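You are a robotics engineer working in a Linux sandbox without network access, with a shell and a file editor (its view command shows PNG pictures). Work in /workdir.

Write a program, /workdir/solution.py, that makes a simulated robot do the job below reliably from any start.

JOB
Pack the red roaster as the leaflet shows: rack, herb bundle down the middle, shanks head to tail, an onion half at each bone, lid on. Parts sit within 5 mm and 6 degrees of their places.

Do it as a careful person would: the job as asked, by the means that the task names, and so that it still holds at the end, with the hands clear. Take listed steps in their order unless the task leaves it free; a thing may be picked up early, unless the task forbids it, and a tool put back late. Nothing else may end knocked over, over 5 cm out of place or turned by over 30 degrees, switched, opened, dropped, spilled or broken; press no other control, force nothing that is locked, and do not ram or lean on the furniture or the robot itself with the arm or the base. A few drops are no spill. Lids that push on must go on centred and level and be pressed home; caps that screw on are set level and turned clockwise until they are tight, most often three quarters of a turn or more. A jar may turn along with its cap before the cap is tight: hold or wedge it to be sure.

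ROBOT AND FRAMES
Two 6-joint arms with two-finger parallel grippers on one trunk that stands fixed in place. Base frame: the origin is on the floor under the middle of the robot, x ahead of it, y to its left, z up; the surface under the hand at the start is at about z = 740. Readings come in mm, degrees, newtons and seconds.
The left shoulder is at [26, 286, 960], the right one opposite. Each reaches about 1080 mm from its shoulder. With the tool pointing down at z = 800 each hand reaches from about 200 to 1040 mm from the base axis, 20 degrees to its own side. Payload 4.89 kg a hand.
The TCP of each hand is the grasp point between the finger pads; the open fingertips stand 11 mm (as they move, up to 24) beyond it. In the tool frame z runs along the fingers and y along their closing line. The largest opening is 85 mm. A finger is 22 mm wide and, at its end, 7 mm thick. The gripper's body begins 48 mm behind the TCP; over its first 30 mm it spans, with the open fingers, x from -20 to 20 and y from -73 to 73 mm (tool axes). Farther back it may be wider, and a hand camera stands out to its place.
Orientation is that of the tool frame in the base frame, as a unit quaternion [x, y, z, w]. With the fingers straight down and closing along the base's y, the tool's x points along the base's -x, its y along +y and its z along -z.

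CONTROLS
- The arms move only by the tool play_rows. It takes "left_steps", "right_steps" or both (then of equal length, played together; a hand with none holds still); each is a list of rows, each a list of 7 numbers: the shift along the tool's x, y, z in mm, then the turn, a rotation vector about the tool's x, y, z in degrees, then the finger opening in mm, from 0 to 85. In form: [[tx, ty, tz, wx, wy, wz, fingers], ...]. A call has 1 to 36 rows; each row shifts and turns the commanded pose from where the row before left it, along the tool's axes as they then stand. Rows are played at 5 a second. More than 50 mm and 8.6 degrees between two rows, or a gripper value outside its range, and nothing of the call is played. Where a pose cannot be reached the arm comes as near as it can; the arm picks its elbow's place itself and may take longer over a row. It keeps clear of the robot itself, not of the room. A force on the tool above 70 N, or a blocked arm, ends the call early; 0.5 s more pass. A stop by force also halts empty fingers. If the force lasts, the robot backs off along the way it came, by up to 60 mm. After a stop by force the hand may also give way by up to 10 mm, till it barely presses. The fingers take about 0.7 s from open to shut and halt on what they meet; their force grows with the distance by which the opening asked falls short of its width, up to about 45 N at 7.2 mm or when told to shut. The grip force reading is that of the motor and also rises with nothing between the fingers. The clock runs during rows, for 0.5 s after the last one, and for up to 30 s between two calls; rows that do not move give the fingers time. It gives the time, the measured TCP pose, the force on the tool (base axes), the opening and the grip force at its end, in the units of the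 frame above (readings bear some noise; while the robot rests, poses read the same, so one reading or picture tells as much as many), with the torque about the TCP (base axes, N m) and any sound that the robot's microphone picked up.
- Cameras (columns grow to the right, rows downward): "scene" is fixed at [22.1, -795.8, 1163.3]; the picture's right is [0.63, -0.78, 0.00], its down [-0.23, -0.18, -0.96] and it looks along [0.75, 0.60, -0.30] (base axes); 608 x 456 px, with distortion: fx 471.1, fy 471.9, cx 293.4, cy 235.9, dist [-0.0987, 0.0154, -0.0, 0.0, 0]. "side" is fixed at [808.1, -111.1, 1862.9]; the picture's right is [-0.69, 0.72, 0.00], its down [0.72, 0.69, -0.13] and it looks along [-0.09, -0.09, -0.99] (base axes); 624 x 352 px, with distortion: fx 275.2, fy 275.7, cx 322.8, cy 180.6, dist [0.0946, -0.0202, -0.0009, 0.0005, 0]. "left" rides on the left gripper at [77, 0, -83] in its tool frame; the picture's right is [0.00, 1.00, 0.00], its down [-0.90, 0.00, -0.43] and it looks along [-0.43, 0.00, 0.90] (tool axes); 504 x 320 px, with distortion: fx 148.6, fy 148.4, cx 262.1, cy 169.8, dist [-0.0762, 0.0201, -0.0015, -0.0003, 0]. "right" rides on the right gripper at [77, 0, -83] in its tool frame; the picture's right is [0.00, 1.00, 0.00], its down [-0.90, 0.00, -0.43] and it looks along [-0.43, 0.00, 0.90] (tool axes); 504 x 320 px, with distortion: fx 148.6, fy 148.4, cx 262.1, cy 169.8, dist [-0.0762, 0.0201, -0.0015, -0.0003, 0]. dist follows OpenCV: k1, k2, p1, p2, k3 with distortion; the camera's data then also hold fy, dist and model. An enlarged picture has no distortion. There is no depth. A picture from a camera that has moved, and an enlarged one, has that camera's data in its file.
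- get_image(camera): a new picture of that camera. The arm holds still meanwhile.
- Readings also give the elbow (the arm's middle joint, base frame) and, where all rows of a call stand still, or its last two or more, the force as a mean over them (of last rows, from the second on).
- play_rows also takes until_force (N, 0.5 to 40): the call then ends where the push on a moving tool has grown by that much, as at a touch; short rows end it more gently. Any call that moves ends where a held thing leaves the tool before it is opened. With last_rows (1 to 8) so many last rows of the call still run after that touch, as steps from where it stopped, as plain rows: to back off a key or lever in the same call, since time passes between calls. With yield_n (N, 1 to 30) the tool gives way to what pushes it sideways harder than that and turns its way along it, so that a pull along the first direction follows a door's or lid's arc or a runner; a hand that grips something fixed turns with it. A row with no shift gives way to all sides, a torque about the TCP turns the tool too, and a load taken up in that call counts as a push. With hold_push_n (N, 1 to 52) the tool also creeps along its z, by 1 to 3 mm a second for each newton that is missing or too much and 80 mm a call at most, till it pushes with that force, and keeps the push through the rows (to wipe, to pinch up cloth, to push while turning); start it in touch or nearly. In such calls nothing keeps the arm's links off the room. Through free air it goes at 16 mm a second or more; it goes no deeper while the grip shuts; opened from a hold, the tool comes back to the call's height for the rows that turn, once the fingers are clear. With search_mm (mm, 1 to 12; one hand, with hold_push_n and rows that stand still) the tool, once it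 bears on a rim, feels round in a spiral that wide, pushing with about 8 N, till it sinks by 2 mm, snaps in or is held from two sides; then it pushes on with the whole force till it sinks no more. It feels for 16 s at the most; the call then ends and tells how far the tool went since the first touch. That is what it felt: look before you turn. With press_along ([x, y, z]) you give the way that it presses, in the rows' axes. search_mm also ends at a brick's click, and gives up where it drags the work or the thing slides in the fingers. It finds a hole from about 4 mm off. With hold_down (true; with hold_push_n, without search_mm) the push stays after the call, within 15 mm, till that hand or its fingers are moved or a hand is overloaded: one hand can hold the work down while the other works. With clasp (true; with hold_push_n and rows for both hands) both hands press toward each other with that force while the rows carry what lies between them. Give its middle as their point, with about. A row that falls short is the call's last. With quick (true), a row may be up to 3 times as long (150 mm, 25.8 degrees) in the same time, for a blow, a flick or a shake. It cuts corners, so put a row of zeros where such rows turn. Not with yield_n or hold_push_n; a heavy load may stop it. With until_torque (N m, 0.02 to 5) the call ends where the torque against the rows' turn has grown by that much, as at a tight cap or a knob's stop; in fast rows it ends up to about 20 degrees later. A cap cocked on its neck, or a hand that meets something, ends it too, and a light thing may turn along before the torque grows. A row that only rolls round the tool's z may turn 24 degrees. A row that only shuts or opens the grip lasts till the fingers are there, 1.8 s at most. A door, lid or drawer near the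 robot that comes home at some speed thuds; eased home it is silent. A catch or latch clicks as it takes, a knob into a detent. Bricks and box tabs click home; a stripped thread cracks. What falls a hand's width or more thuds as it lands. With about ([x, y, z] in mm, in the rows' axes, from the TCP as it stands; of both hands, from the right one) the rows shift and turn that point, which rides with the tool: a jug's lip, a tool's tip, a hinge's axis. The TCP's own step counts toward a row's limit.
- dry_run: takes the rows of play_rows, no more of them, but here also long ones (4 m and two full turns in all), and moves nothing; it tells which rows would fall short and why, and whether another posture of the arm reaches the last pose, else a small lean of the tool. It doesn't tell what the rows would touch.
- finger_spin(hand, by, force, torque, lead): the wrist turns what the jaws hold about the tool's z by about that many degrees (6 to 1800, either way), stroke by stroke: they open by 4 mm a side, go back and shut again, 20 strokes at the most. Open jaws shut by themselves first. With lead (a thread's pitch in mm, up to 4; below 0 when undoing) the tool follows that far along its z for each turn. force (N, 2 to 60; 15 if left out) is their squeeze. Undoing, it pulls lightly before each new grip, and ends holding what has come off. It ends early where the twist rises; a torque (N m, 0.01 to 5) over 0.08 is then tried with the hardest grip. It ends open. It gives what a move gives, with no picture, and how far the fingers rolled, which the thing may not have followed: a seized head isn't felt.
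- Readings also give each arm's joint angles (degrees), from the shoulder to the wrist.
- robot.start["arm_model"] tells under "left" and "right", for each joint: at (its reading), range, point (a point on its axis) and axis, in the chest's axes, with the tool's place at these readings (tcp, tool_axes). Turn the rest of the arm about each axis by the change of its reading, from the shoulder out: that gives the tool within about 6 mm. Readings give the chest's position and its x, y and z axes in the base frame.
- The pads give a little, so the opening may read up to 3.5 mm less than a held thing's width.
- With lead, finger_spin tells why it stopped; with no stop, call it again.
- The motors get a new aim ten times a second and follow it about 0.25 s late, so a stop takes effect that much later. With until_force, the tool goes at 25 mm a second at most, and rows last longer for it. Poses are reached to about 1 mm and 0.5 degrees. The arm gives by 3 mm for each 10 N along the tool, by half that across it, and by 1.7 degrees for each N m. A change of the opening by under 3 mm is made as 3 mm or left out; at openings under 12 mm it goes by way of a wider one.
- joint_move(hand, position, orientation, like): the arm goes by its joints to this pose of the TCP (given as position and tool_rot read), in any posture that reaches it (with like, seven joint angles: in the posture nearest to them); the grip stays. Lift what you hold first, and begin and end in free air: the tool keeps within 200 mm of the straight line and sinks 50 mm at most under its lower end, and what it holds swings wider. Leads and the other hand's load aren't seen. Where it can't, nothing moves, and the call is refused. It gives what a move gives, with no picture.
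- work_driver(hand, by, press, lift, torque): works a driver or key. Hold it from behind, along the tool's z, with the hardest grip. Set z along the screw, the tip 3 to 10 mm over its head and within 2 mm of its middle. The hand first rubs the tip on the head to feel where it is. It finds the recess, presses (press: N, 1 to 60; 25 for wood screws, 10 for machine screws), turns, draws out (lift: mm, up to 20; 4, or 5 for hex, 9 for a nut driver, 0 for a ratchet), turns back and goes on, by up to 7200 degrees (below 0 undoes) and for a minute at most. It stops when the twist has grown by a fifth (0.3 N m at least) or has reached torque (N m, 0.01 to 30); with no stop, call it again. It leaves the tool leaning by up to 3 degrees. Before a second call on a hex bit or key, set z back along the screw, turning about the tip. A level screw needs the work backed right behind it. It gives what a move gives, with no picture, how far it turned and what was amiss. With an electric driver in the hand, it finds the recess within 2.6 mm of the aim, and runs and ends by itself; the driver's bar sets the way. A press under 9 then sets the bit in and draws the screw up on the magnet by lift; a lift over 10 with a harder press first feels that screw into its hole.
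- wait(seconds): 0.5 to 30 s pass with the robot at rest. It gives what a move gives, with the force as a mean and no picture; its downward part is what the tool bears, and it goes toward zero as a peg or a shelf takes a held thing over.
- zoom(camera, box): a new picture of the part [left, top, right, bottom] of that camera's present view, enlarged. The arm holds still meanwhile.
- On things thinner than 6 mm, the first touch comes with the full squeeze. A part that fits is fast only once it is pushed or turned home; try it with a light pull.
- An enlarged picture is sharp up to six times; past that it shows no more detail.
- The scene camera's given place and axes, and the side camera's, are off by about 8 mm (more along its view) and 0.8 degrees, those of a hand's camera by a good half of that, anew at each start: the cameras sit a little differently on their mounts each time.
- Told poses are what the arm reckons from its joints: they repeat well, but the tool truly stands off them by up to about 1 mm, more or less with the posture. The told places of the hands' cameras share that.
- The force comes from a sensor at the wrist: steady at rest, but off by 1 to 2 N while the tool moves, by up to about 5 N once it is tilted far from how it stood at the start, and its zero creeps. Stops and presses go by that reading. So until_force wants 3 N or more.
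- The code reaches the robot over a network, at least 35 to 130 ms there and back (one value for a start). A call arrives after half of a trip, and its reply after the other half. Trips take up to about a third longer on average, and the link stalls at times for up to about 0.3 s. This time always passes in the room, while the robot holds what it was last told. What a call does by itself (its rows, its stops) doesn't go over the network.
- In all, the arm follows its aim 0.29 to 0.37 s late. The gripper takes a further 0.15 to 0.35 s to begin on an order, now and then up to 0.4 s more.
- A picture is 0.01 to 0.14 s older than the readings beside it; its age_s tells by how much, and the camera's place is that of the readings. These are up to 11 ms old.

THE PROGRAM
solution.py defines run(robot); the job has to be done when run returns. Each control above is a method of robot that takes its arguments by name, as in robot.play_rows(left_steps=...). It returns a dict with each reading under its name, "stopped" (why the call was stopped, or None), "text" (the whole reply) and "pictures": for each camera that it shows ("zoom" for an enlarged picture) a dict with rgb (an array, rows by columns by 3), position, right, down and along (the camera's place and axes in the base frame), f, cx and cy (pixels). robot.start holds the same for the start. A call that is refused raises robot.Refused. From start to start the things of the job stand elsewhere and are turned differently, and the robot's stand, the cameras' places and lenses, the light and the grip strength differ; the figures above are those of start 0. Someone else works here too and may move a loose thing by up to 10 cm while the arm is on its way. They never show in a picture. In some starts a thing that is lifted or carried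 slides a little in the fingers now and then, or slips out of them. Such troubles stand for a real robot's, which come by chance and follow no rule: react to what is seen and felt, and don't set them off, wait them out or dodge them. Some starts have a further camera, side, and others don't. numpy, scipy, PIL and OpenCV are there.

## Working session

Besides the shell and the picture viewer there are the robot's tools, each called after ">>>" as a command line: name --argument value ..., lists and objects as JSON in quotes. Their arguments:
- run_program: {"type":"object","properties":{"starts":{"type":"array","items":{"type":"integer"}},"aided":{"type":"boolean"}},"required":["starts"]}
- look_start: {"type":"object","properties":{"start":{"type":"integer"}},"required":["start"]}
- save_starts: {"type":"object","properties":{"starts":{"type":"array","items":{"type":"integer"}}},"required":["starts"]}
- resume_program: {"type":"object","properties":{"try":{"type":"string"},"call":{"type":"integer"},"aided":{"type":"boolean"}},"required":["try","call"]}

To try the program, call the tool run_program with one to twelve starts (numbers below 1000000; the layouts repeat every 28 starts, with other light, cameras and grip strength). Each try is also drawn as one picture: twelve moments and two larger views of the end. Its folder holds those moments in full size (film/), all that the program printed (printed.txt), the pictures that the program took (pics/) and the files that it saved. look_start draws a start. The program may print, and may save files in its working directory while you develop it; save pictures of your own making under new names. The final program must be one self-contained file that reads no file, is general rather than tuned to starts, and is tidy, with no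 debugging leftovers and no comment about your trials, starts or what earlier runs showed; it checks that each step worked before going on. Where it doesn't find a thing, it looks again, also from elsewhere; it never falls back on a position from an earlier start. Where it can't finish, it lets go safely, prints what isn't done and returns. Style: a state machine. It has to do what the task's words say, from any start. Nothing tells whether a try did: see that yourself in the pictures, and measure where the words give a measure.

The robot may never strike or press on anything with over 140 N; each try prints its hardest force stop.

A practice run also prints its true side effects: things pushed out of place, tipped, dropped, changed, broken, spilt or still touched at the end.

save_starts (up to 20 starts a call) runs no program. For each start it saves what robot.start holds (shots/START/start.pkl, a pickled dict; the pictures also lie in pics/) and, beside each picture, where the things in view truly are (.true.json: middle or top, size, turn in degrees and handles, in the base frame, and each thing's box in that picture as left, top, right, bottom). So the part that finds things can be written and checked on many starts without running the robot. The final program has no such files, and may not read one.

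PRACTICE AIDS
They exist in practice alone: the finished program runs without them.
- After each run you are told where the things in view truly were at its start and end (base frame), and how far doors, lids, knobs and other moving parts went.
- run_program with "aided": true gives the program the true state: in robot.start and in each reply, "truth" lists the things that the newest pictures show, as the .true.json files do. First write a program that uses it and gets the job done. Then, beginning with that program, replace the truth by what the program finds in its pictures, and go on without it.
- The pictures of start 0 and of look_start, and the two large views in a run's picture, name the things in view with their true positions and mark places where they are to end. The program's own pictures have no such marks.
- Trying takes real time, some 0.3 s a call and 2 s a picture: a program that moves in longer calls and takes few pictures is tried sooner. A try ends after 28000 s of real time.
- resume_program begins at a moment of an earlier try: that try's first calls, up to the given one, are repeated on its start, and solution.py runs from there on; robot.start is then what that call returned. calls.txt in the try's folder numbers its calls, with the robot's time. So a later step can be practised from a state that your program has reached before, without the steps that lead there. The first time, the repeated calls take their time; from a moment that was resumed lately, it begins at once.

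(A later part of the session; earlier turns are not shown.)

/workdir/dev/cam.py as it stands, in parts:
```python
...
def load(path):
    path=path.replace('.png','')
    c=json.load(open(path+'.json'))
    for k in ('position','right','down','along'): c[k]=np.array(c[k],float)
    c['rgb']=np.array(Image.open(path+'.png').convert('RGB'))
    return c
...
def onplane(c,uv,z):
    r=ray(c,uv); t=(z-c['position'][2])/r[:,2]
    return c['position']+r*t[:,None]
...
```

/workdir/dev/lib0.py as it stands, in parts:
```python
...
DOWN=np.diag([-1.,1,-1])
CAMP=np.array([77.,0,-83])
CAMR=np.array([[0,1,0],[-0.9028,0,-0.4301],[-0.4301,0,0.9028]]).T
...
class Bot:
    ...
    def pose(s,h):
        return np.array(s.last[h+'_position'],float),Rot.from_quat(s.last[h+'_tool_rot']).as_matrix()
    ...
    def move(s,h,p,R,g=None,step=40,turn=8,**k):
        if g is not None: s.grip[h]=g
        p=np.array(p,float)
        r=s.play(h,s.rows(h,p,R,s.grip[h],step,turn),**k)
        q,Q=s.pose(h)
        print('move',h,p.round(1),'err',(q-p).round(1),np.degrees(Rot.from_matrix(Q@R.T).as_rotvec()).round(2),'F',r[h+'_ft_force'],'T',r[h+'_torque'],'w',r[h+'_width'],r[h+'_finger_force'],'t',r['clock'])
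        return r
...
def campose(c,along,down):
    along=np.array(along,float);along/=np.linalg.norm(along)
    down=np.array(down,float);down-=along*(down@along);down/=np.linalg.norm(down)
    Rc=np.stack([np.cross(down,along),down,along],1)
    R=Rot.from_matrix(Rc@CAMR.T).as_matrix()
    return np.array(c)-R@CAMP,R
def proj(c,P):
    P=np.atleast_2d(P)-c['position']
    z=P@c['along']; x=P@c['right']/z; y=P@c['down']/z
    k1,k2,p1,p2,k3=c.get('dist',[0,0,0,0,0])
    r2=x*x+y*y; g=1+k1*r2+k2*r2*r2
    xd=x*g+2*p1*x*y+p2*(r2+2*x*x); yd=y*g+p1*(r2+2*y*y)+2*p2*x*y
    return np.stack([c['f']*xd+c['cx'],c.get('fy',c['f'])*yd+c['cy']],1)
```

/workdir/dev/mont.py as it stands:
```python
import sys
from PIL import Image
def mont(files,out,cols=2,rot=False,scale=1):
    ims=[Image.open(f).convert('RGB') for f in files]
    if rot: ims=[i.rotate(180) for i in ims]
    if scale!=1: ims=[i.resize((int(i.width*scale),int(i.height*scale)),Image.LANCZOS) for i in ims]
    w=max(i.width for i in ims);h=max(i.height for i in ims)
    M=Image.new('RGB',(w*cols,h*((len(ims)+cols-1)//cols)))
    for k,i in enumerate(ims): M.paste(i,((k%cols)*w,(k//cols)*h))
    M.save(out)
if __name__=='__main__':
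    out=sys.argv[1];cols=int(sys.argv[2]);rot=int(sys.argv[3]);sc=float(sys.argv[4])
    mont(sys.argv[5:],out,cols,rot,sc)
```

View /workdir/pics/m.png

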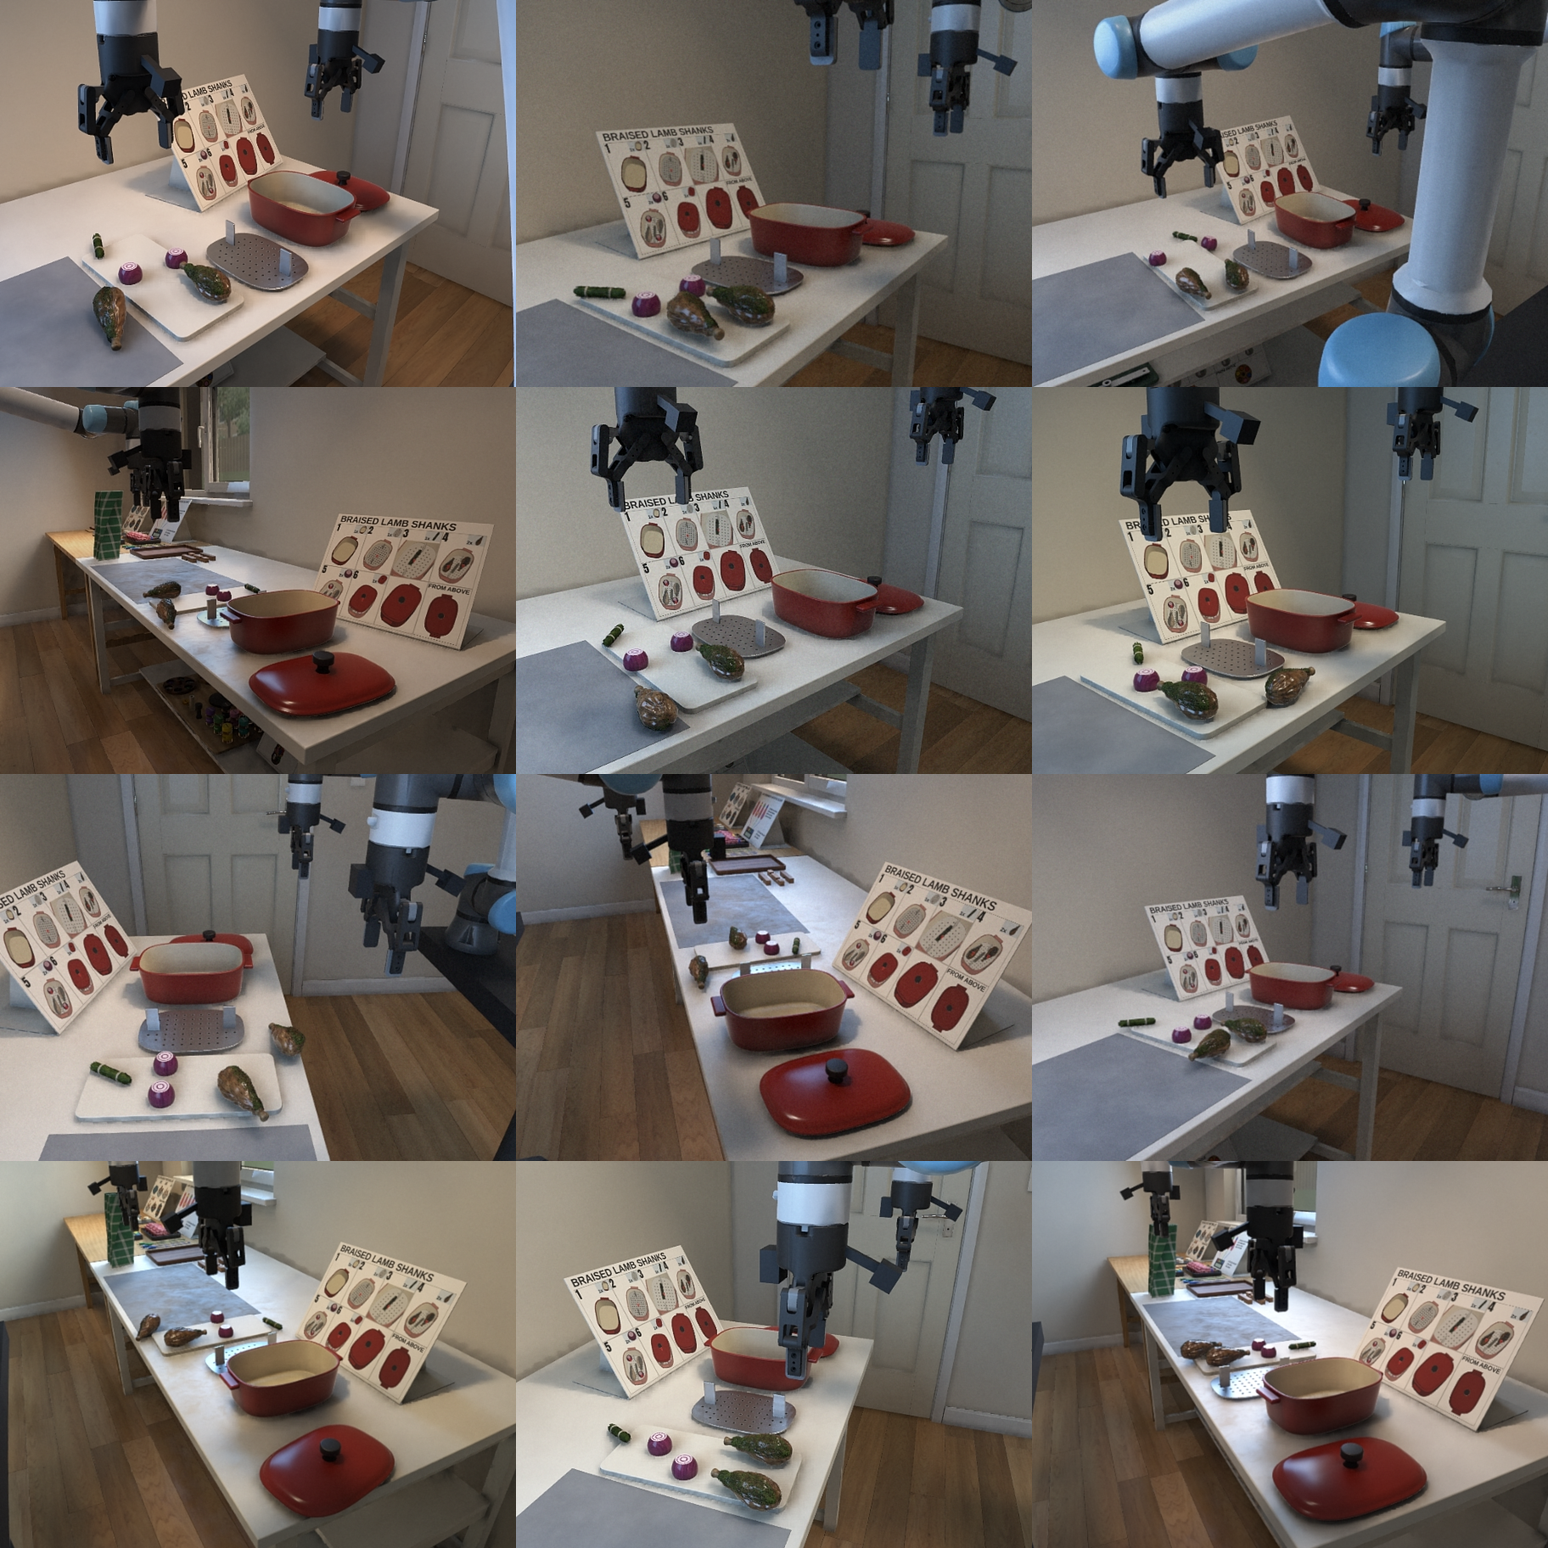

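View /workdir/pics/m2.png

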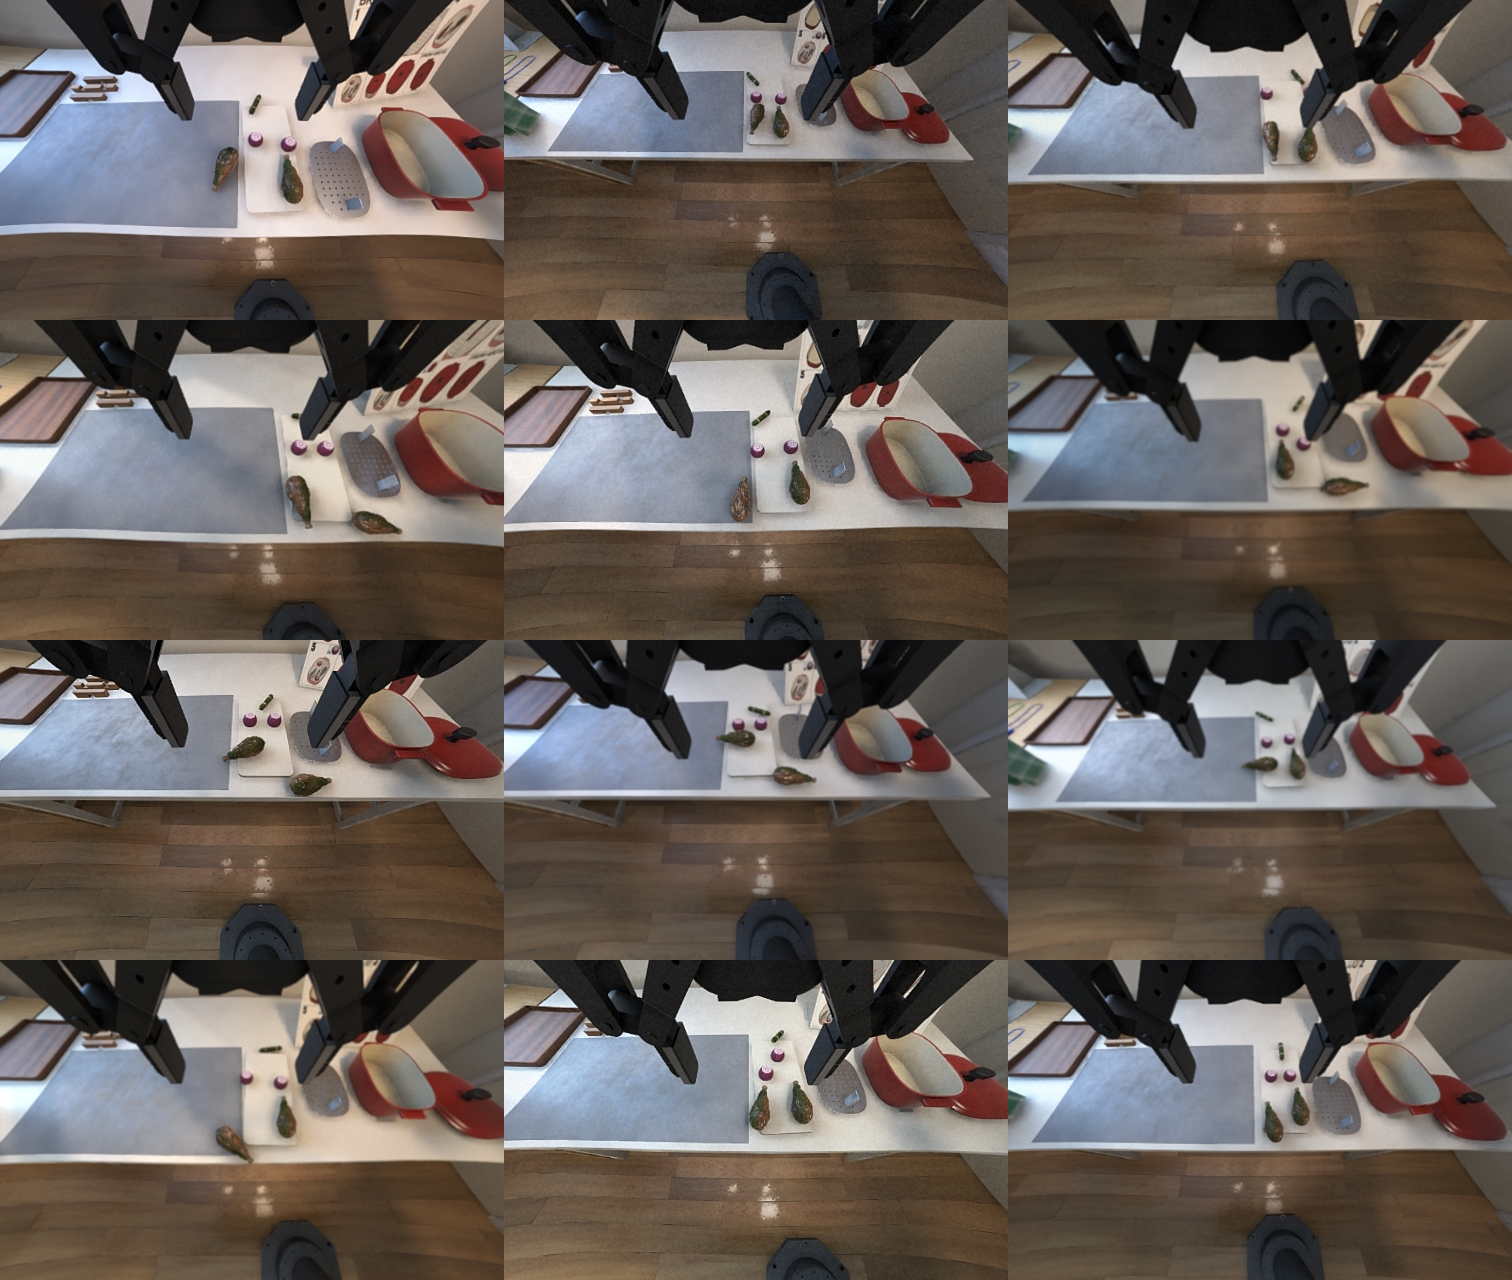

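```bash
cd /workdir; cat >> dev/lib0.py <<'E'
def truth(rep,name):
    return [t for t in rep['truth'] if t['name']==name]
def look(b,h,T,az,el,d,size,lift=0,full=False):
    """camera at azimuth az (direction it looks toward), elevation el"""
    T=np.array(T,float)
    a=np.radians(az);e=np.radians(el)
    al=np.array([np.cos(a)*np.cos(e),np.sin(a)*np.cos(e),-np.sin(e)])
    dn=np.array([np.cos(a)*np.sin(e),np.sin(a)*np.sin(e),np.cos(e)])
    l=np.radians(lift)
    p,R=campose(T-al*d,al*np.cos(l)+dn*np.sin(l),dn)
    p0,R0=b.pose(h)
    rows=b.rows(h,p,R,b.grip[h],step=45,turn=8.4)
    if len(rows)>36:
        print('too long');return
    dr=b.r.dry_run(**{h+'_steps':rows})
    if 'short' in dr['text'] and 'no row' not in dr['text'].lower():
        print('DRY',az,el,dr['text'][:300])
    b.move(h,p,R,step=45,turn=8.4)
    p,R=b.pose(h)
    Rc=R@CAMR;c=p+R@CAMP
    cam=dict(position=c,right=Rc[:,0],down=Rc[:,1],along=Rc[:,2],f=148.6,cx=262.1,cy=169.8,dist=[-0.0762,0.0201,0,0,0])
    u,v=proj(cam,T)[0]
    hh=max(27,148.6*size/2/np.linalg.norm(T-c)); w=hh*504/320
    box=[max(0,u-w),max(0,v-hh),min(504,u+w),min(320,v+hh)]
    if full: b.r.get_image(camera=h)
    return b.r.zoom(camera=h,box=[int(round(x)) for x in box])
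E
cat > dev/x2.py <<'E'
def run(robot):
    b=Bot(robot)
    print(robot.dry_run(right_steps=[[0,0,-10,0,0,0,85]]))
    print(robot.dry_run(right_steps=[[-700,0,100,0,0,0,85]]))
    b.move('left',[500,400,1030],DOWN)
    T=[750,-125,755]
    for az,el,d,lift in [(0,90,230,20),(0,65,230,10),(0,40,230,10),(45,45,230,10),(90,45,230,10),(90,65,230,10),(90,90,230,20),(135,70,230,10),(0,80,230,10),(-45,60,250,10),(-90,60,250,10),(-90,90,230,20)]:
        look(b,'right',T,az,el,d,230,lift)
    T=[752,-324,800]
    for az,el,d,lift in [(-90,90,260,20),(-90,50,260,10),(-45,50,260,10),(0,90,260,20),(0,60,260,10),(0,30,260,10),(45,40,260,10),(90,50,260,10),(90,25,260,10),(90,90,260,20)]:
        look(b,'right',T,az,el,d,290,lift)
    T=[753,-538,770]
    for az,el,d,lift in [(90,90,260,20),(45,50,260,10),(0,90,260,20),(0,60,260,10),(0,25,260,10),(-45,45,260,10),(-90,50,260,10)]:
        look(b,'right',T,az,el,d,270,lift)
    b.move('right',[600,-300,1000],DOWN)
    O=np.array([969,-506,740.]);U=np.array([79,411,0.]);V=np.array([118,-27,269.])
    n=np.cross(V,U);n/=np.linalg.norm(n)
    if n[0]>0:n=-n
    for u,v in [(0.375,0.63),(0.125,0.63),(0.625,0.63),(0.875,0.23)]:
        P=O+U*u+V*v
        al=-n+np.array([0,0,-0.25 if v<0.5 else 0]);al/=np.linalg.norm(al)
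        p,R=campose(P-al*260,al,V)
        b.move('right',p,R)
        robot.zoom(camera='right',box=[262-60,170-38,262+60,170+38])
        robot.zoom(camera='right',box=[262-42,170-27,262+42,170+27])
        robot.zoom(camera='right',box=[262-42,170-27-10,262+42,170+27-10])
        robot.zoom(camera='right',box=[262-42,170-27+10,262+42,170+27+10])
E
cat dev/lib0.py dev/x2.py > solution.py
```

```text
(no output)
```

>>> run_program --starts '[0]' --aided true

```text
start 0: the program ran to its end; ended at 72 s after 111 calls; force stops 0; side effects: none; picture: runs/006_start0/film.png
truly, at the start (base frame, mm): red roaster middle [752.0, -324.0, 784.0], turned -88.0 degrees; roasting rack middle [750.0, -125.0, 771.0], turned -95.0 degrees; seared lamb shank middle [724.0, 101.0, 778.0], turned -1.0 degrees; red onion half middle [834.0, 146.0, 763.0], turned 82.0 degrees; seared lamb shank middle [723.0, 23.0, 778.0], turned -1.0 degrees; red onion half middle [839.0, 13.0, 766.0], turned 86.0 degrees; herb bundle middle [970.0, 122.0, 761.0], turned 180.0 degrees; red roaster lid middle [753.0, -538.0, 770.0], turned -89.0 degrees; white prep board middle [815.0, 61.0, 746.0], turned -91.0 degrees
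truly, at the end (base frame, mm): red roaster middle [752.0, -324.0, 784.0], turned -88.0 degrees; roasting rack middle [750.0, -125.0, 771.0], turned -95.0 degrees; seared lamb shank middle [724.0, 101.0, 778.0], turned -1.0 degrees; red onion half middle [834.0, 146.0, 763.0], turned 82.0 degrees; seared lamb shank middle [723.0, 23.0, 778.0], turned -1.0 degrees; red onion half middle [839.0, 13.0, 766.0], turned 86.0 degrees; herb bundle middle [970.0, 122.0, 761.0], turned 180.0 degrees; red roaster lid middle [753.0, -538.0, 770.0], turned -89.0 degrees; leaflet middle [1069.0, -321.0, 873.0], turned -99.0 degrees; white prep board middle [815.0, 61.0, 746.0], turned -91.0 degrees
820.7 -324.   970. ] err [-0.1 -1.1 -0.3] [ 0.44 -0.09 -0.37] F [-0.3, 0.4, 0.4] T [-0.05, -0.07, 0.03] w 85.1 0.1 t 33.5
move right [ 717.4 -324.   964.1] err [ 0.1 -0.2  0.1] [-0.13  0.05  0.1 ] F [1.0, 1.0, 0.1] T [-0.14, 0.13, -0.02] w 85.1 0.0 t 34.9
move right [ 639.9 -324.   924.8] err [-0.   0.2  0.3] [-0.04 -0.14  0.11] F [0.9, 0.9, 0.4] T [-0.12, 0.08, -0.08] w 85.1 0.1 t 36.5
move right [ 689.3 -386.7  942.4] err [ 0.  -0.4 -0.3] [ 0.19  0.36 -0.07] F [1.0, 1.1, 0.0] T [-0.12, 0.12, 0.01] w 85.1 0.1 t 38.5
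move right [ 752.  -386.6  955.6] err [-0.1  0.4  0.5] [-0.19 -0.23  0.28] F [0.9, 0.2, -0.2] T [0.0, 0.11, 0.06] w 85.1 0.0 t 40.6
move right [ 752.  -446.5  914.6] err [0.1 0.7 0.5] [-0.2  -0.06 -0.65] F [1.0, 0.7, 0.2] T [-0.09, 0.08, 0.11] w 85.1 0.1 t 42.9
move right [ 752.  -255.3  970. ] err [-1.5 -1.5 -0.8] [ 0.2  -0.06  0.49] F [0.3, 0.6, 0.1] T [-0.08, 0.02, 0.0] w 85.1 0.0 t 46.0
move right [ 753.  -469.3  940. ] err [ 0.4 -0.1  0.8] [ 0.21 -0.08  0.08] F [0.3, 0.4, 0.1] T [-0.04, 0.03, 0.01] w 85.1 0.0 t 48.8
move right [ 708.7 -582.3  925.6] err [-0.7  0.9  0.8] [-0.21 -0.03 -0.3 ] F [0.7, 0.3, 0.1] T [-0.03, 0.09, 0.04] w 85.1 0.0 t 51.0
move right [ 821.7 -538.   940. ] err [-0.   0.2 -0.9] [-0.23  0.26  0.01] F [0.2, -0.1, 0.5] T [0.03, 0.0, -0.01] w 85.1 0.0 t 53.2
move right [ 718.4 -538.   934.1] err [-0.2 -0.9  1.2] [0.23 0.05 0.03] F [0.8, 0.5, 0.1] T [-0.05, 0.1, -0.01] w 85.1 0.1 t 54.7
move right [ 630.5 -538.   884.6] err [-0.1  0.7 -0.4] [-0.16 -0.02 -0.2 ] F [1.0, 1.1, 1.0] T [-0.13, 0.17, -0.12] w 85.1 0.2 t 56.5
move right [ 699.3 -484.3  919.6] err [-0.5  0.5 -0.2] [0.02 0.06 0.25] F [0.3, -0.2, 0.4] T [0.0, 0.01, 0.0] w 85.1 0.0 t 58.5
move right [ 753.  -475.4  925.6] err [0.1 0.1 0.2] [-0.21 -0.08  0.02] F [0.0, 0.3, 0.3] T [-0.05, -0.05, 0.0] w 85.1 0.1 t 60.7
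move right [ 600. -300. 1000.] err [-0.3 -0.6  0.9] [ 0.34 -0.23  0.  ] F [0.0, 0.1, 0.4] T [-0.01, 0.01, 0.02] w 85.1 0.0 t 63.9
move right [ 950.4 -345.8 1002.6] err [ 0.5 -0.4 -1.4] [-0.06  0.17 -0.28] F [0.0, 0.3, 0.7] T [-0.08, 0.03, -0.03] w 85.1 0.0 t 66.4
move right [ 930.7 -448.6 1002.6] err [-0.2 -0.2  0.3] [-0.06 -0.05  0.34] F [0.5, 1.2, 0.3] T [-0.16, 0.05, -0.09] w 85.1 0.1 t 67.9
move right [ 970.2 -243.1 1002.6] err [0.9 0.3 0.6] [-0.27  0.08  0.26] F [-0.3, 0.6, 0.3] T [-0.11, -0.06, -0.04] w 85.1 0.1 t 70.0
move right [ 963.8 -133.6  918.4] err [0.2 0.4 0.2] [ 0.04 -0.05 -0.28] F [0.3, 0.7, 1.0] T [-0.06, 0.08, -0.03] w 85.1 0.2 t 71.7
```

```bash
cd /workdir; head -c 3000 runs/006_start0/printed.txt; cd runs/006_start0/pics; ls *.png | tr '\n' ' '; python3 /workdir/dev/mont.py /workdir/pics/m.png 3 1 1 $(ls *zoom.png | head -12); python3 /workdir/dev/mont.py /workdir/pics/m2.png 3 1 1 $(ls *zoom.png | tail -n +13 | head -17)
```

```text
{'stopped': None, 'text': 'every row is in reach', 'every row is in reach': '', 'truth': [{'name': 'red roaster', 'centre': [752.0, -324.0, 784.0], 'size': [180.0, 290.0, 88.0], 'yaw': -88.0, 'tilt': 0, 'foot_top_z': [740.0, 828.0]}, {'name': 'roasting rack', 'centre': [750.0, -125.0, 771.0], 'size': [149.0, 219.0, 62.0], 'yaw': -95.0, 'tilt': 0, 'foot_top_z': [740.0, 802.0]}, {'name': 'seared lamb shank', 'centre': [724.0, 101.0, 778.0], 'size': [125.0, 54.0, 52.0], 'yaw': -1.0, 'tilt': 0, 'foot_top_z': [752.0, 804.0]}, {'name': 'red onion half', 'centre': [834.0, 146.0, 763.0], 'size': [46.0, 46.0, 28.0], 'yaw': 82.0, 'tilt': 26, 'foot_top_z': [739.0, 786.0]}, {'name': 'seared lamb shank', 'centre': [723.0, 23.0, 778.0], 'size': [125.0, 54.0, 52.0], 'yaw': -1.0, 'tilt': 0, 'foot_top_z': [752.0, 804.0]}, {'name': 'red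 onion half', 'centre': [839.0, 13.0, 766.0], 'size': [46.0, 46.0, 28.0], 'yaw': 86.0, 'tilt': 0, 'foot_top_z': [752.0, 780.0]}, {'name': 'herb bundle', 'centre': [970.0, 122.0, 761.0], 'size': [21.0, 90.0, 18.0], 'yaw': 180.0, 'tilt': 0, 'foot_top_z': [752.0, 770.0]}, {'name': 'red roaster lid', 'centre': [753.0, -538.0, 770.0], 'size': [184.0, 254.0, 60.0], 'yaw': -89.0, 'tilt': 0, 'foot_top_z': [740.0, 800.0]}, {'name': 'white prep board', 'centre': [815.0, 61.0, 746.0], 'size': [150.0, 340.0, 12.0], 'yaw': -91.0, 'tilt': 0, 'foot_top_z': [740.0, 752.0]}], 'pictures': {}}
{'stopped': None, 'text': 'right hand would fall short: row 1 (row 1: joint 3 at its end (1 is at the shoulder); short by 367.0 mm and 0.0 degrees; no clear posture reaches the last pose from here)', 'right hand would fall short': 'row 1 (row 1: joint 3 at its end (1 is at the shoulder); short by 367.0 mm and 0.0 degrees; no clear posture reaches the last pose from here)', 'truth': [{'name': 'red roaster', 'centre': [752.0, -324.0, 784.0], 'size': [180.0, 290.0, 88.0], 'yaw': -88.0, 'tilt': 0, 'foot_top_z': [740.0, 828.0]}, {'name': 'roasting rack', 'centre': [750.0, -125.0, 771.0], 'size': [149.0, 219.0, 62.0], 'yaw': -95.0, 'tilt': 0, 'foot_top_z': [740.0, 802.0]}, {'name': 'seared lamb shank', 'centre': [724.0, 101.0, 778.0], 'size': [125.0, 54.0, 52.0], 'yaw': -1.0, 'tilt': 0, 'foot_top_z': [752.0, 804.0]}, {'name': 'red onion half', 'centre': [834.0, 146.0, 763.0], 'size': [46.0, 46.0, 28.0], 'yaw': 82.0, 'tilt': 26, 'foot_top_z': [739.0, 786.0]}, {'name': 'seared lamb shank', 'centre': [723.0, 23.0, 778.0], 'size': [125.0, 54.0, 52.0], 'yaw': -1.0, 'tilt': 0, 'foot_top_z': [752.0, 804.0]}, {'name': 'red onion half', 'centre': [839.0, 13.0, 766.0], 'size': [46.0, 46.0, 28.0], 'yaw': 86.0, 'tilt':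 0, 'foot_top_z': [752.0, 780.0]}, {'name': 'herb bundle', 'centre': [970.0, 122.0, 761.0], 'size': [21.0, 90.0, 18.0], 'yaw': 180.0, 'tilt': 0, 'foot_top_z': [752.0, 770.0]}, {'name': 'red roaster lid', 'centre': [753.0, -538.0, 770.0], 'size': [184.0, 254.0, 60.0], 'yaw': -89.0, 'tilt': 0, 'foot_top_z': [740.0, 800.0]}, {'name': 'white prep board', 'centre': [815.000_left.png 000_right.png 000_scene.png 000_side.png 006_zoom.png 010_zoom.png 013_zoom.png 016_zoom.png 020_zoom.png 023_zoom.png 026_zoom.png 029_zoom.png 033_zoom.png 036_zoom.png 039_zoom.png 043_zoom.png 046_zoom.png 049_zoom.png 053_zoom.png 056_zoom.png 059_zoom.png 063_zoom.png 066_zoom.png 069_zoom.png 073_zoom.png 076_zoom.png 080_zoom.png 083_zoom.png 086_zoom.png 090_zoom.png 093_zoom.png 096_zoom.png 100_zoom.png 104_zoom.png 105_zoom.png 106_zoom.png 107_zoom.png 109_zoom.png 110_zoom.png 111_zoom.png 112_zoom.png 114_zoom.png 115_zoom.png 116_zoom.png 117_zoom.png 120_zoom.png 121_zoom.png 122_zoom.png 123_zoom.png 
```

View /workdir/pics/m.png

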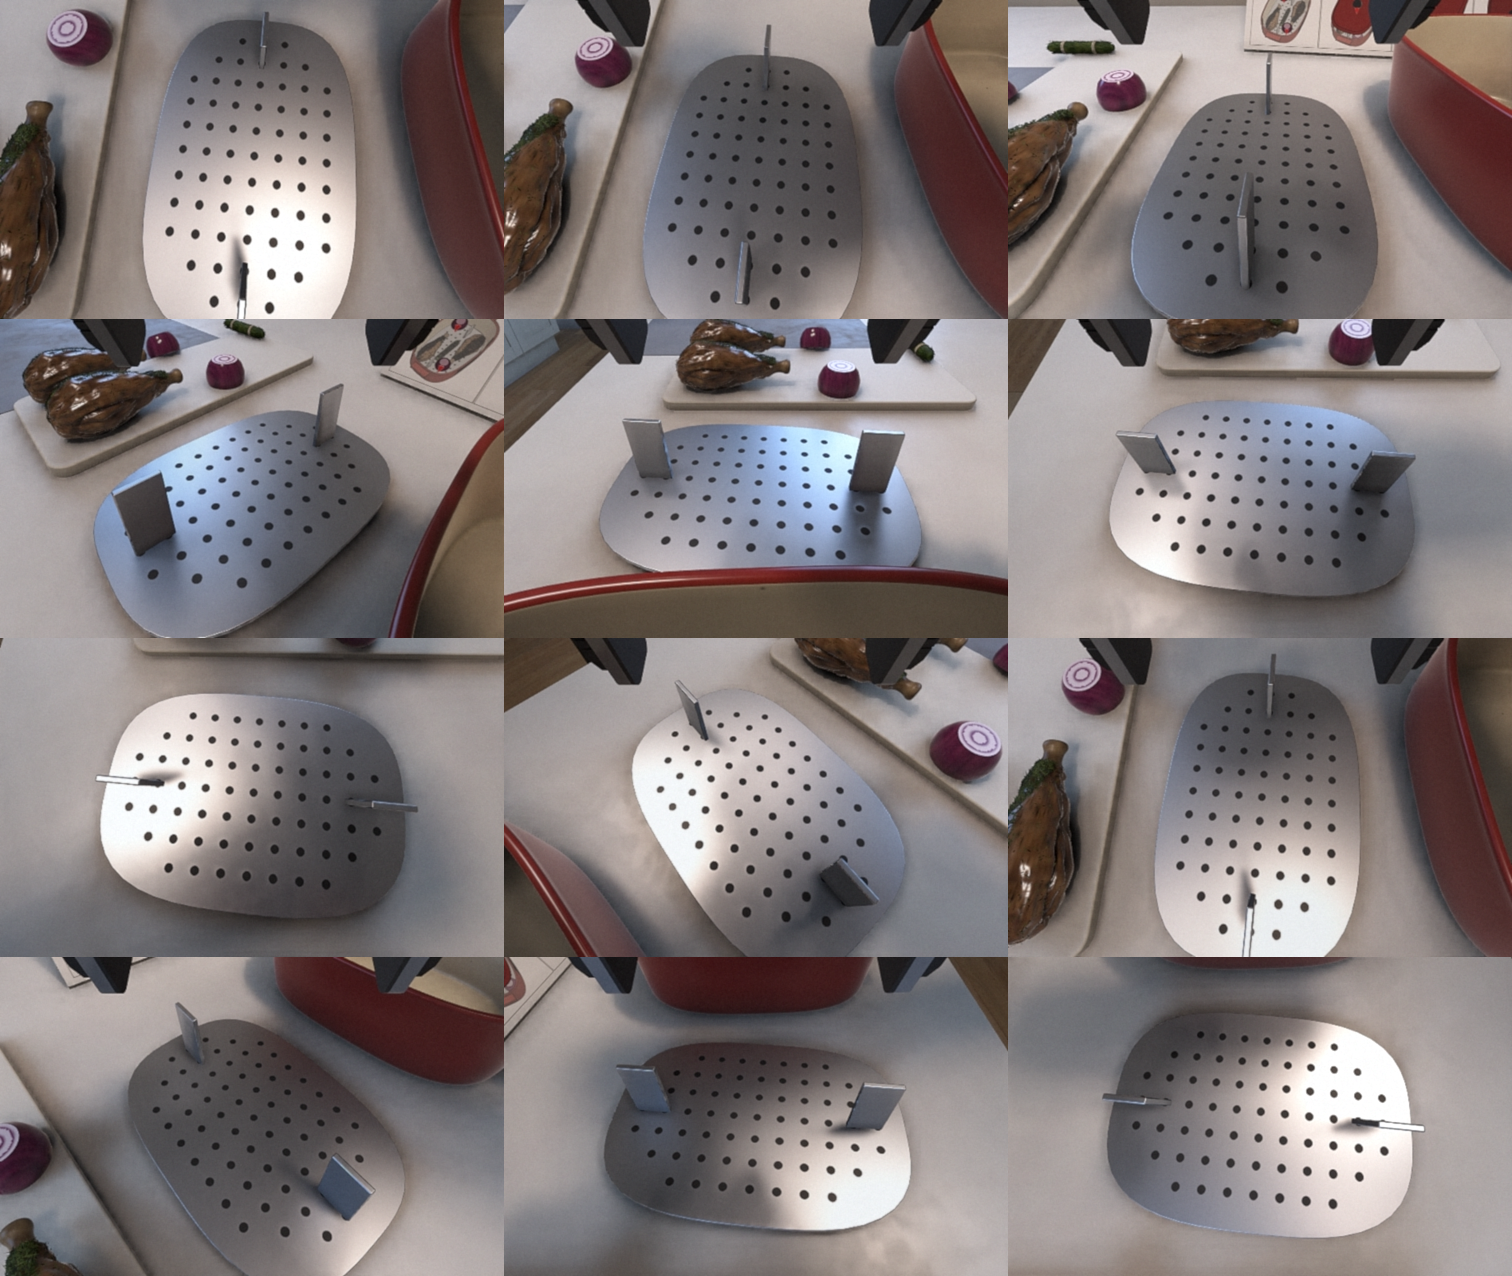

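View /workdir/pics/m2.png

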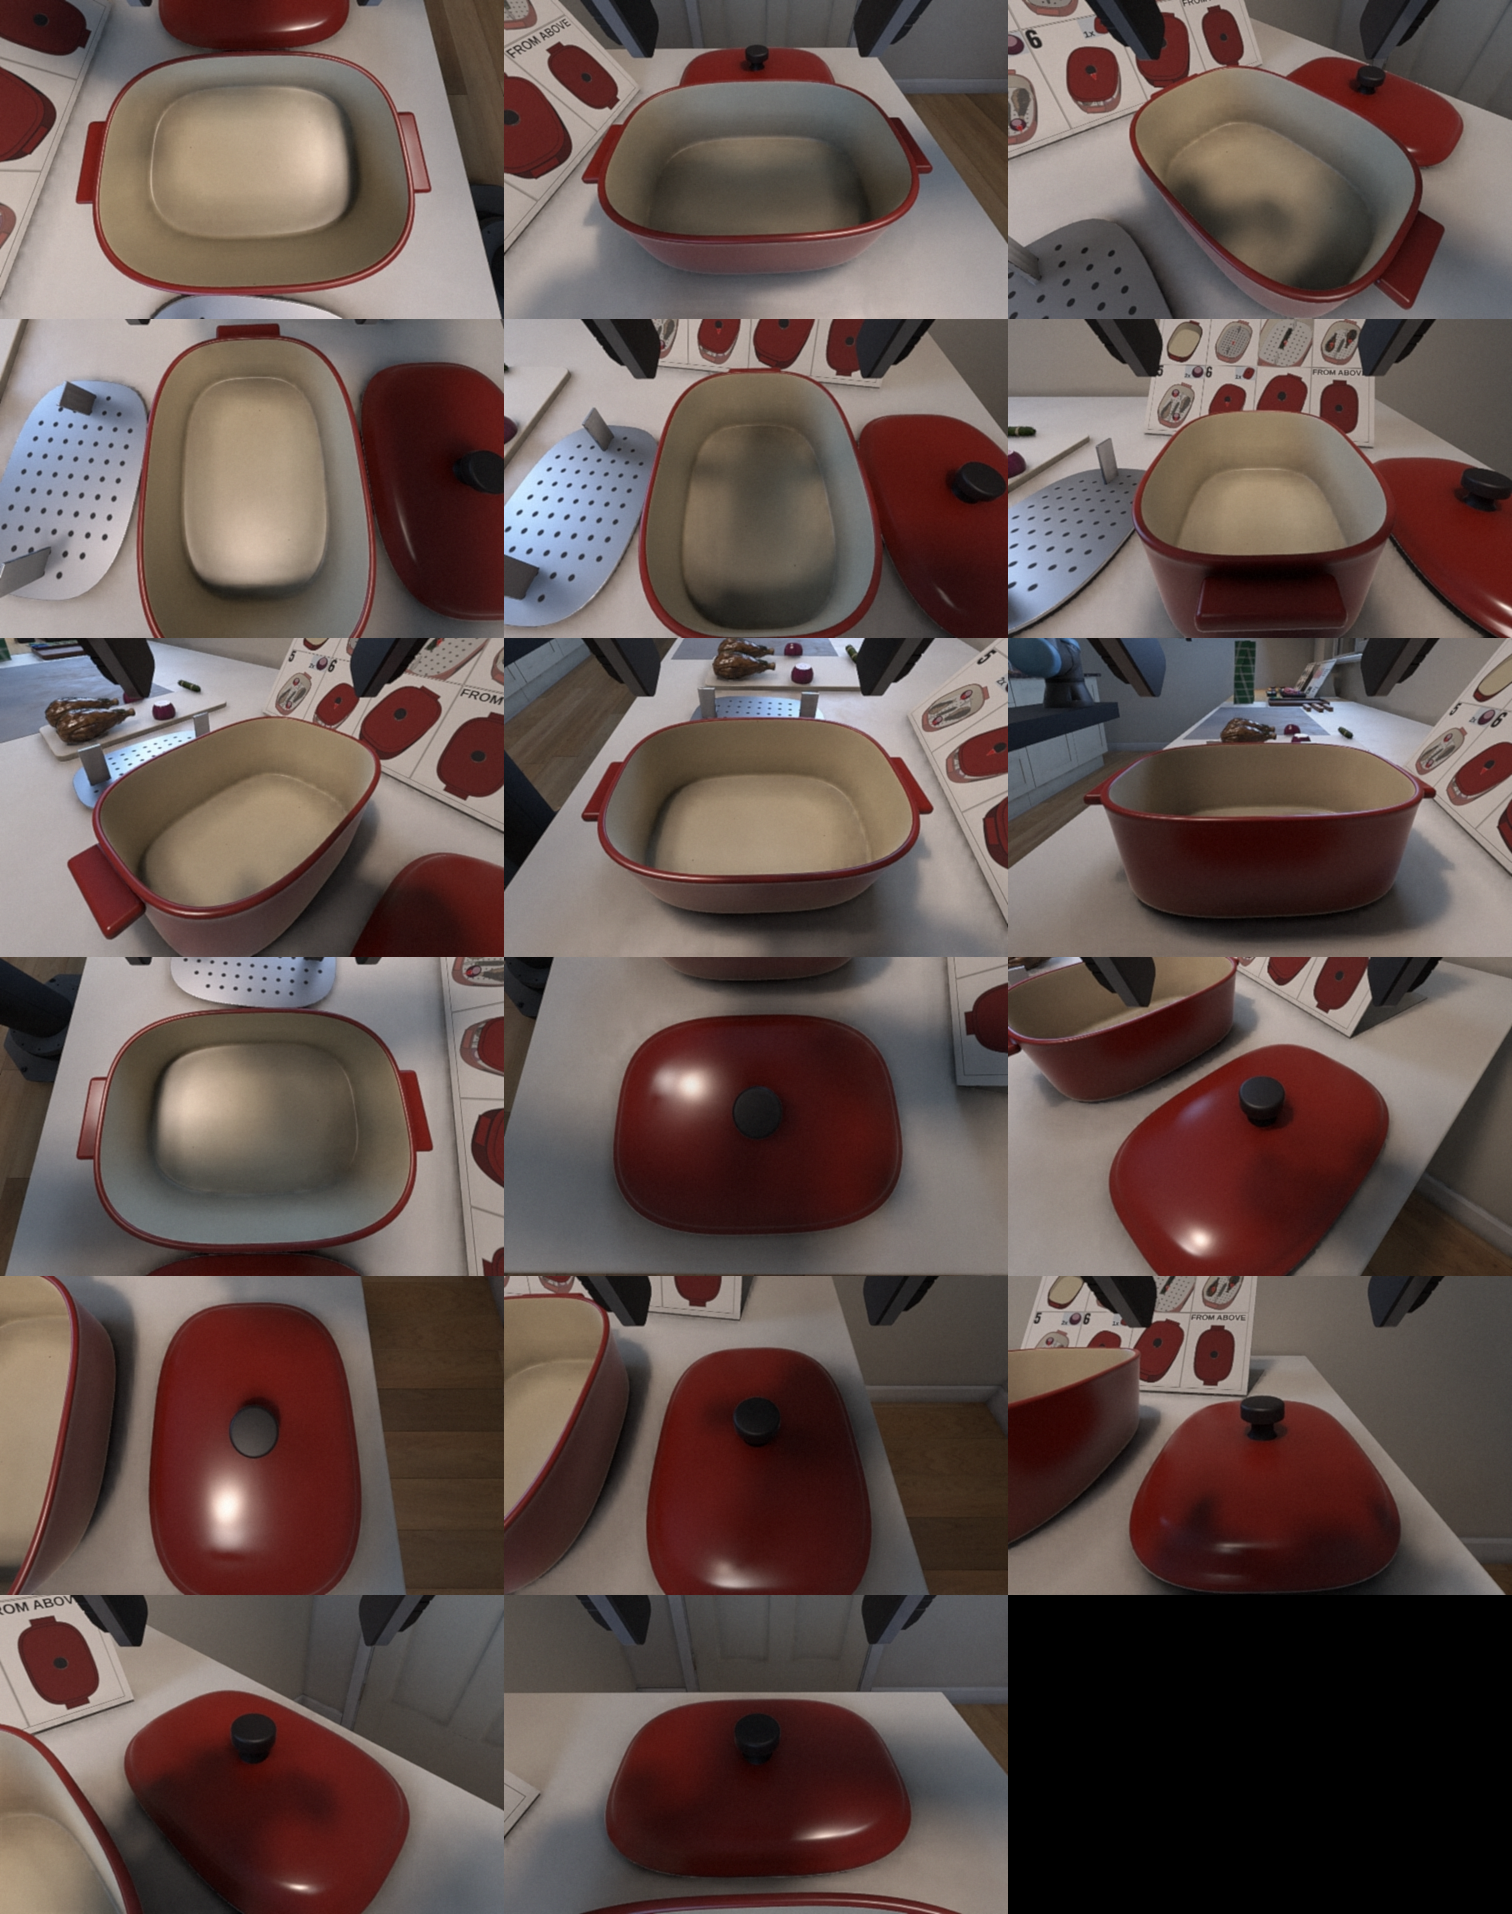

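```bash
cd /workdir; cat > dev/holes.py <<'E'
import sys; sys.path.insert(0,'/workdir/dev')
from cam import *
from scipy.spatial.transform import Rotation as Rot
from scipy.optimize import least_squares
from scipy.spatial import cKDTree
import glob
GRID=np.array([(i,j) for i in range(-5,6) for j in range(-3,4) if abs(i)<=3 or abs(i)+abs(j)<=6],float)
def blobs(rgb,rad):
    g=np.log(cv2.GaussianBlur(rgb.astype(np.float32).mean(2),(0,0),0.8)+8)
    k=int(rad*2+1)*2+1
    bh=cv2.morphologyEx(g,cv2.MORPH_BLACKHAT,cv2.getStructuringElement(cv2.MORPH_ELLIPSE,(k,k)))
    sm=cv2.GaussianBlur(bh,(0,0),rad*0.5)
    pk=(sm==cv2.dilate(sm,np.ones((k,k))))&(sm>0.15)
    out=[]
    r=int(rad*2+1)
    for v,u in zip(*np.nonzero(pk)):
        if min(u,v)<r or u>=g.shape[1]-r or v>=g.shape[0]-r: continue
        p=bh[v-r:v+r+1,u-r:u+r+1]; t=p[r,r]*0.45
        n,l=cv2.connectedComponents((p>t).astype(np.uint8))
        m=l==l[r,r]
        if m[0].any() or m[-1].any() or m[:,0].any() or m[:,-1].any(): continue
        w=np.minimum((p-t)*m,t*0.6); yy,xx=np.mgrid[-r:r+1,-r:r+1]
        if w.sum()<=0: continue
        out.append((u+(w*xx).sum()/w.sum(),v+(w*yy).sum()/w.sum(),m.sum()))
    return np.array(out)
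def corrected(c,m):
    Rc=np.stack([c['right'],c['down'],c['along']],1)
    u,_,vt=np.linalg.svd(Rc);Rc=u@vt
    d=dict(c); d['position']=c['position']+Rc@m[:3]
    Rn=Rc@Rot.from_rotvec(np.radians(m[3:6])).as_matrix()
    d['right'],d['down'],d['along']=Rn.T
    if len(m)>6:
        d['f']=c['f']*(1+m[6])
    return d
def holes3(q,pitch=(18,18)):
    a=np.radians(q[3]);P=GRID*pitch
    return np.stack([q[0]+P[:,0]*np.cos(a)-P[:,1]*np.sin(a),q[1]+P[:,0]*np.sin(a)+P[:,1]*np.cos(a),np.full(len(P),q[2])],1)
def match(c,q0,pitch=18):
    d=np.linalg.norm(c['position']-q0[:3])
    B=blobs(c['rgb'],c['f']*3/d)
    W=onplane(c,B[:,:2],q0[2])[:,:2]
    tr=cKDTree(W);best=None
    for dx in np.arange(-12,13,2):
        for dy in np.arange(-12,13,2):
            for da in (-2,0,2):
                H=holes3(q0+[dx,dy,0,da],(pitch,pitch))[:,:2]
                dd,ii=tr.query(H); s=np.exp(-dd**2/18).sum()
                if best is None or s>best[0]: best=(s,dd,ii)
    s,dd,ii=best; ok=dd<6
    for th in (4,1.5,1.2):
        Hm,_=cv2.findHomography(GRID[ok],B[ii[ok],:2],cv2.RANSAC,1.5)
        uv=cv2.perspectiveTransform(GRID[None],Hm)[0]
        dd,ii=cKDTree(B[:,:2]).query(uv); ok=dd<th
    return np.nonzero(ok)[0],B[ii[ok],:2],dd[ok]
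if __name__=='__main__':
    fs=sorted(glob.glob('runs/006_start0/pics/*zoom.png'))[:12]
    cs=[load(f) for f in fs]
    q0=np.array([750,-125,748,-5.])
    ms=[match(c,q0) for c in cs]
    for f,m in zip(fs,ms): print(f,len(m[0]),np.sqrt((m[2]**2).mean()))
    def res(x):
        H=holes3(x[:4],x[4:6])
        return np.concatenate([(proj(corrected(c,x[6:]),H[m[0]])-m[1]).ravel() for c,m in zip(cs,ms)])
    for n in (6,7):
        r=least_squares(res,np.r_[q0,18,18,np.zeros(n)],loss='soft_l1',f_scale=0.5,x_scale='jac')
        print(r.x.round(3),np.sqrt((r.fun**2).mean()))
        i=0
        for m in ms:
            e=r.fun[i:i+2*len(m[0])].reshape(-1,2);i+=2*len(m[0]);print(e.mean(0).round(2),e.std(0).round(2))
E
python3 dev/holes.py
```

```text
runs/006_start0/pics/006_zoom.png 61 0.07361216800490004
runs/006_start0/pics/010_zoom.png 61 0.07042860122147743
runs/006_start0/pics/013_zoom.png 59 0.07291010478219268
runs/006_start0/pics/016_zoom.png 57 0.19306018057433025
runs/006_start0/pics/020_zoom.png 58 0.08888009821591937
runs/006_start0/pics/023_zoom.png 59 0.06845624320687908
runs/006_start0/pics/026_zoom.png 61 0.05978029584789825
runs/006_start0/pics/029_zoom.png 58 0.0683102609550172
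runs/006_start0/pics/033_zoom.png 62 0.15072213049604052
runs/006_start0/pics/036_zoom.png 59 0.07711967115577878
runs/006_start0/pics/039_zoom.png 59 0.07235101947552632
runs/006_start0/pics/043_zoom.png 61 0.06560624822426624
[ 7.49864e+02 -1.24995e+02  7.49247e+02 -4.99500e+00  1.80660e+01
  1.79640e+01 -5.64000e-01  1.50500e+00  9.90000e-02  5.50000e-02
  5.92000e-01 -1.91000e-01] 0.41627340831355214
[-0.25  1.08] [0.11 0.12]
[-0.24 -0.52] [0.15 0.21]
[ 0.12 -0.04] [0.07 0.12]
[ 0.5  -0.31] [0.21 0.1 ]
[0.33 0.35] [0.1 0.1]
[-0.23  0.16] [0.08 0.04]
[-0.   -1.04] [0.13 0.2 ]
[-0.28  0.32] [0.06 0.08]
[-0.18 -0.14] [0.13 0.09]
[0.23 0.28] [0.08 0.12]
[-0.04 -0.22] [0.17 0.16]
[0.15 0.01] [0.06 0.06]
[ 7.49865e+02 -1.24995e+02  7.49253e+02 -4.99500e+00  1.80670e+01
  1.79660e+01 -5.61000e-01  1.48500e+00  2.79000e-01  4.80000e-02
  5.91000e-01 -1.91000e-01 -1.00000e-03] 0.4162242192482873
[-0.25  1.08] [0.11 0.12]
[-0.24 -0.53] [0.15 0.21]
[ 0.12 -0.04] [0.06 0.12]
[ 0.5  -0.31] [0.21 0.1 ]
[0.32 0.35] [0.1 0.1]
[-0.24  0.17] [0.08 0.04]
[-0.   -1.04] [0.13 0.2 ]
[-0.28  0.32] [0.07 0.08]
[-0.18 -0.14] [0.13 0.09]
[0.23 0.28] [0.09 0.12]
[-0.04 -0.22] [0.17 0.16]
[0.15 0.02] [0.06 0.06]
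```

```bash
cd /workdir; cat > dev/rect.py <<'E'
import sys; sys.path.insert(0,'/workdir/dev')
from holes import *
def Rz(a): return Rot.from_euler('z',a,degrees=True).as_matrix()
def rect(c,O,U,V,ur,vr,s=3,grid=10):
    us=np.arange(ur[0],ur[1],1/s);vs=np.arange(vr[1],vr[0],-1/s)
    uu,vv=np.meshgrid(us,vs)
    P=np.array(O)+uu.reshape(-1,1)*U+vv.reshape(-1,1)*V
    uv=proj(c,P).astype(np.float32).reshape(*uu.shape,2)
    im=cv2.remap(c['rgb'],uv[...,0],uv[...,1],cv2.INTER_CUBIC)
    im=(255*(im/255.)**0.7).astype(np.uint8)
    if grid:
        for u in range(int(np.ceil(ur[0]/grid))*grid,int(ur[1]),grid):
            for v in range(int(np.ceil(vr[0]/grid))*grid,int(vr[1]),grid):
                x=int(round((u-ur[0])*s));y=int(round((vr[1]-v)*s))
                cv2.circle(im,(x,y),2 if (u%50==0 and v%50==0) else 1,(0,255,0) if (u==0 or v==0) else (255,255,0),-1)
    return im
M0=np.array([-0.56,1.5,0.1,0.055,0.592,-0.19])
if __name__=='__main__':
    L=lambda n:corrected(load('runs/006_start0/pics/%03d_zoom'%n),M0)
    R=Rz(-5);O=np.array([749.9,-125,740])
    a=rect(L(20),O-R[:,1]*2,R[:,0],R[:,2],(-125,125),(-5,70),5)
    b=rect(L(39),O+R[:,1]*2,R[:,0],R[:,2],(-125,125),(-5,70),5)
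    c=rect(L(43),O+[0,0,9.2],R[:,0],R[:,1],(-125,125),(-80,80),5)
    d=rect(L(43),O+[0,0,62],R[:,0],R[:,1],(-125,125),(-15,15),5)
    Image.fromarray(np.vstack([a,b,c,d])).save('pics/m.png')
    R=Rz(2);O=np.array([752,-324,740])
    a=rect(L(46),O+[0,0,87],R[:,0],R[:,1],(-150,150),(-100,100),4)
    b=rect(L(46),O+[0,0,5],R[:,0],R[:,1],(-150,150),(-100,100),4)
    R=Rz(1);O=np.array([753,-538,740])
    c=rect(L(80),O+[0,0,8],R[:,0],R[:,1],(-150,150),(-100,100),4)
    d=rect(L(93),O,R[:,1],R[:,2],(-150,150),(-5,70),4)
    Image.fromarray(np.vstack([a,c,d])).save('pics/m2.png')
E
python3 dev/rect.py
```

```text
(no output)
```

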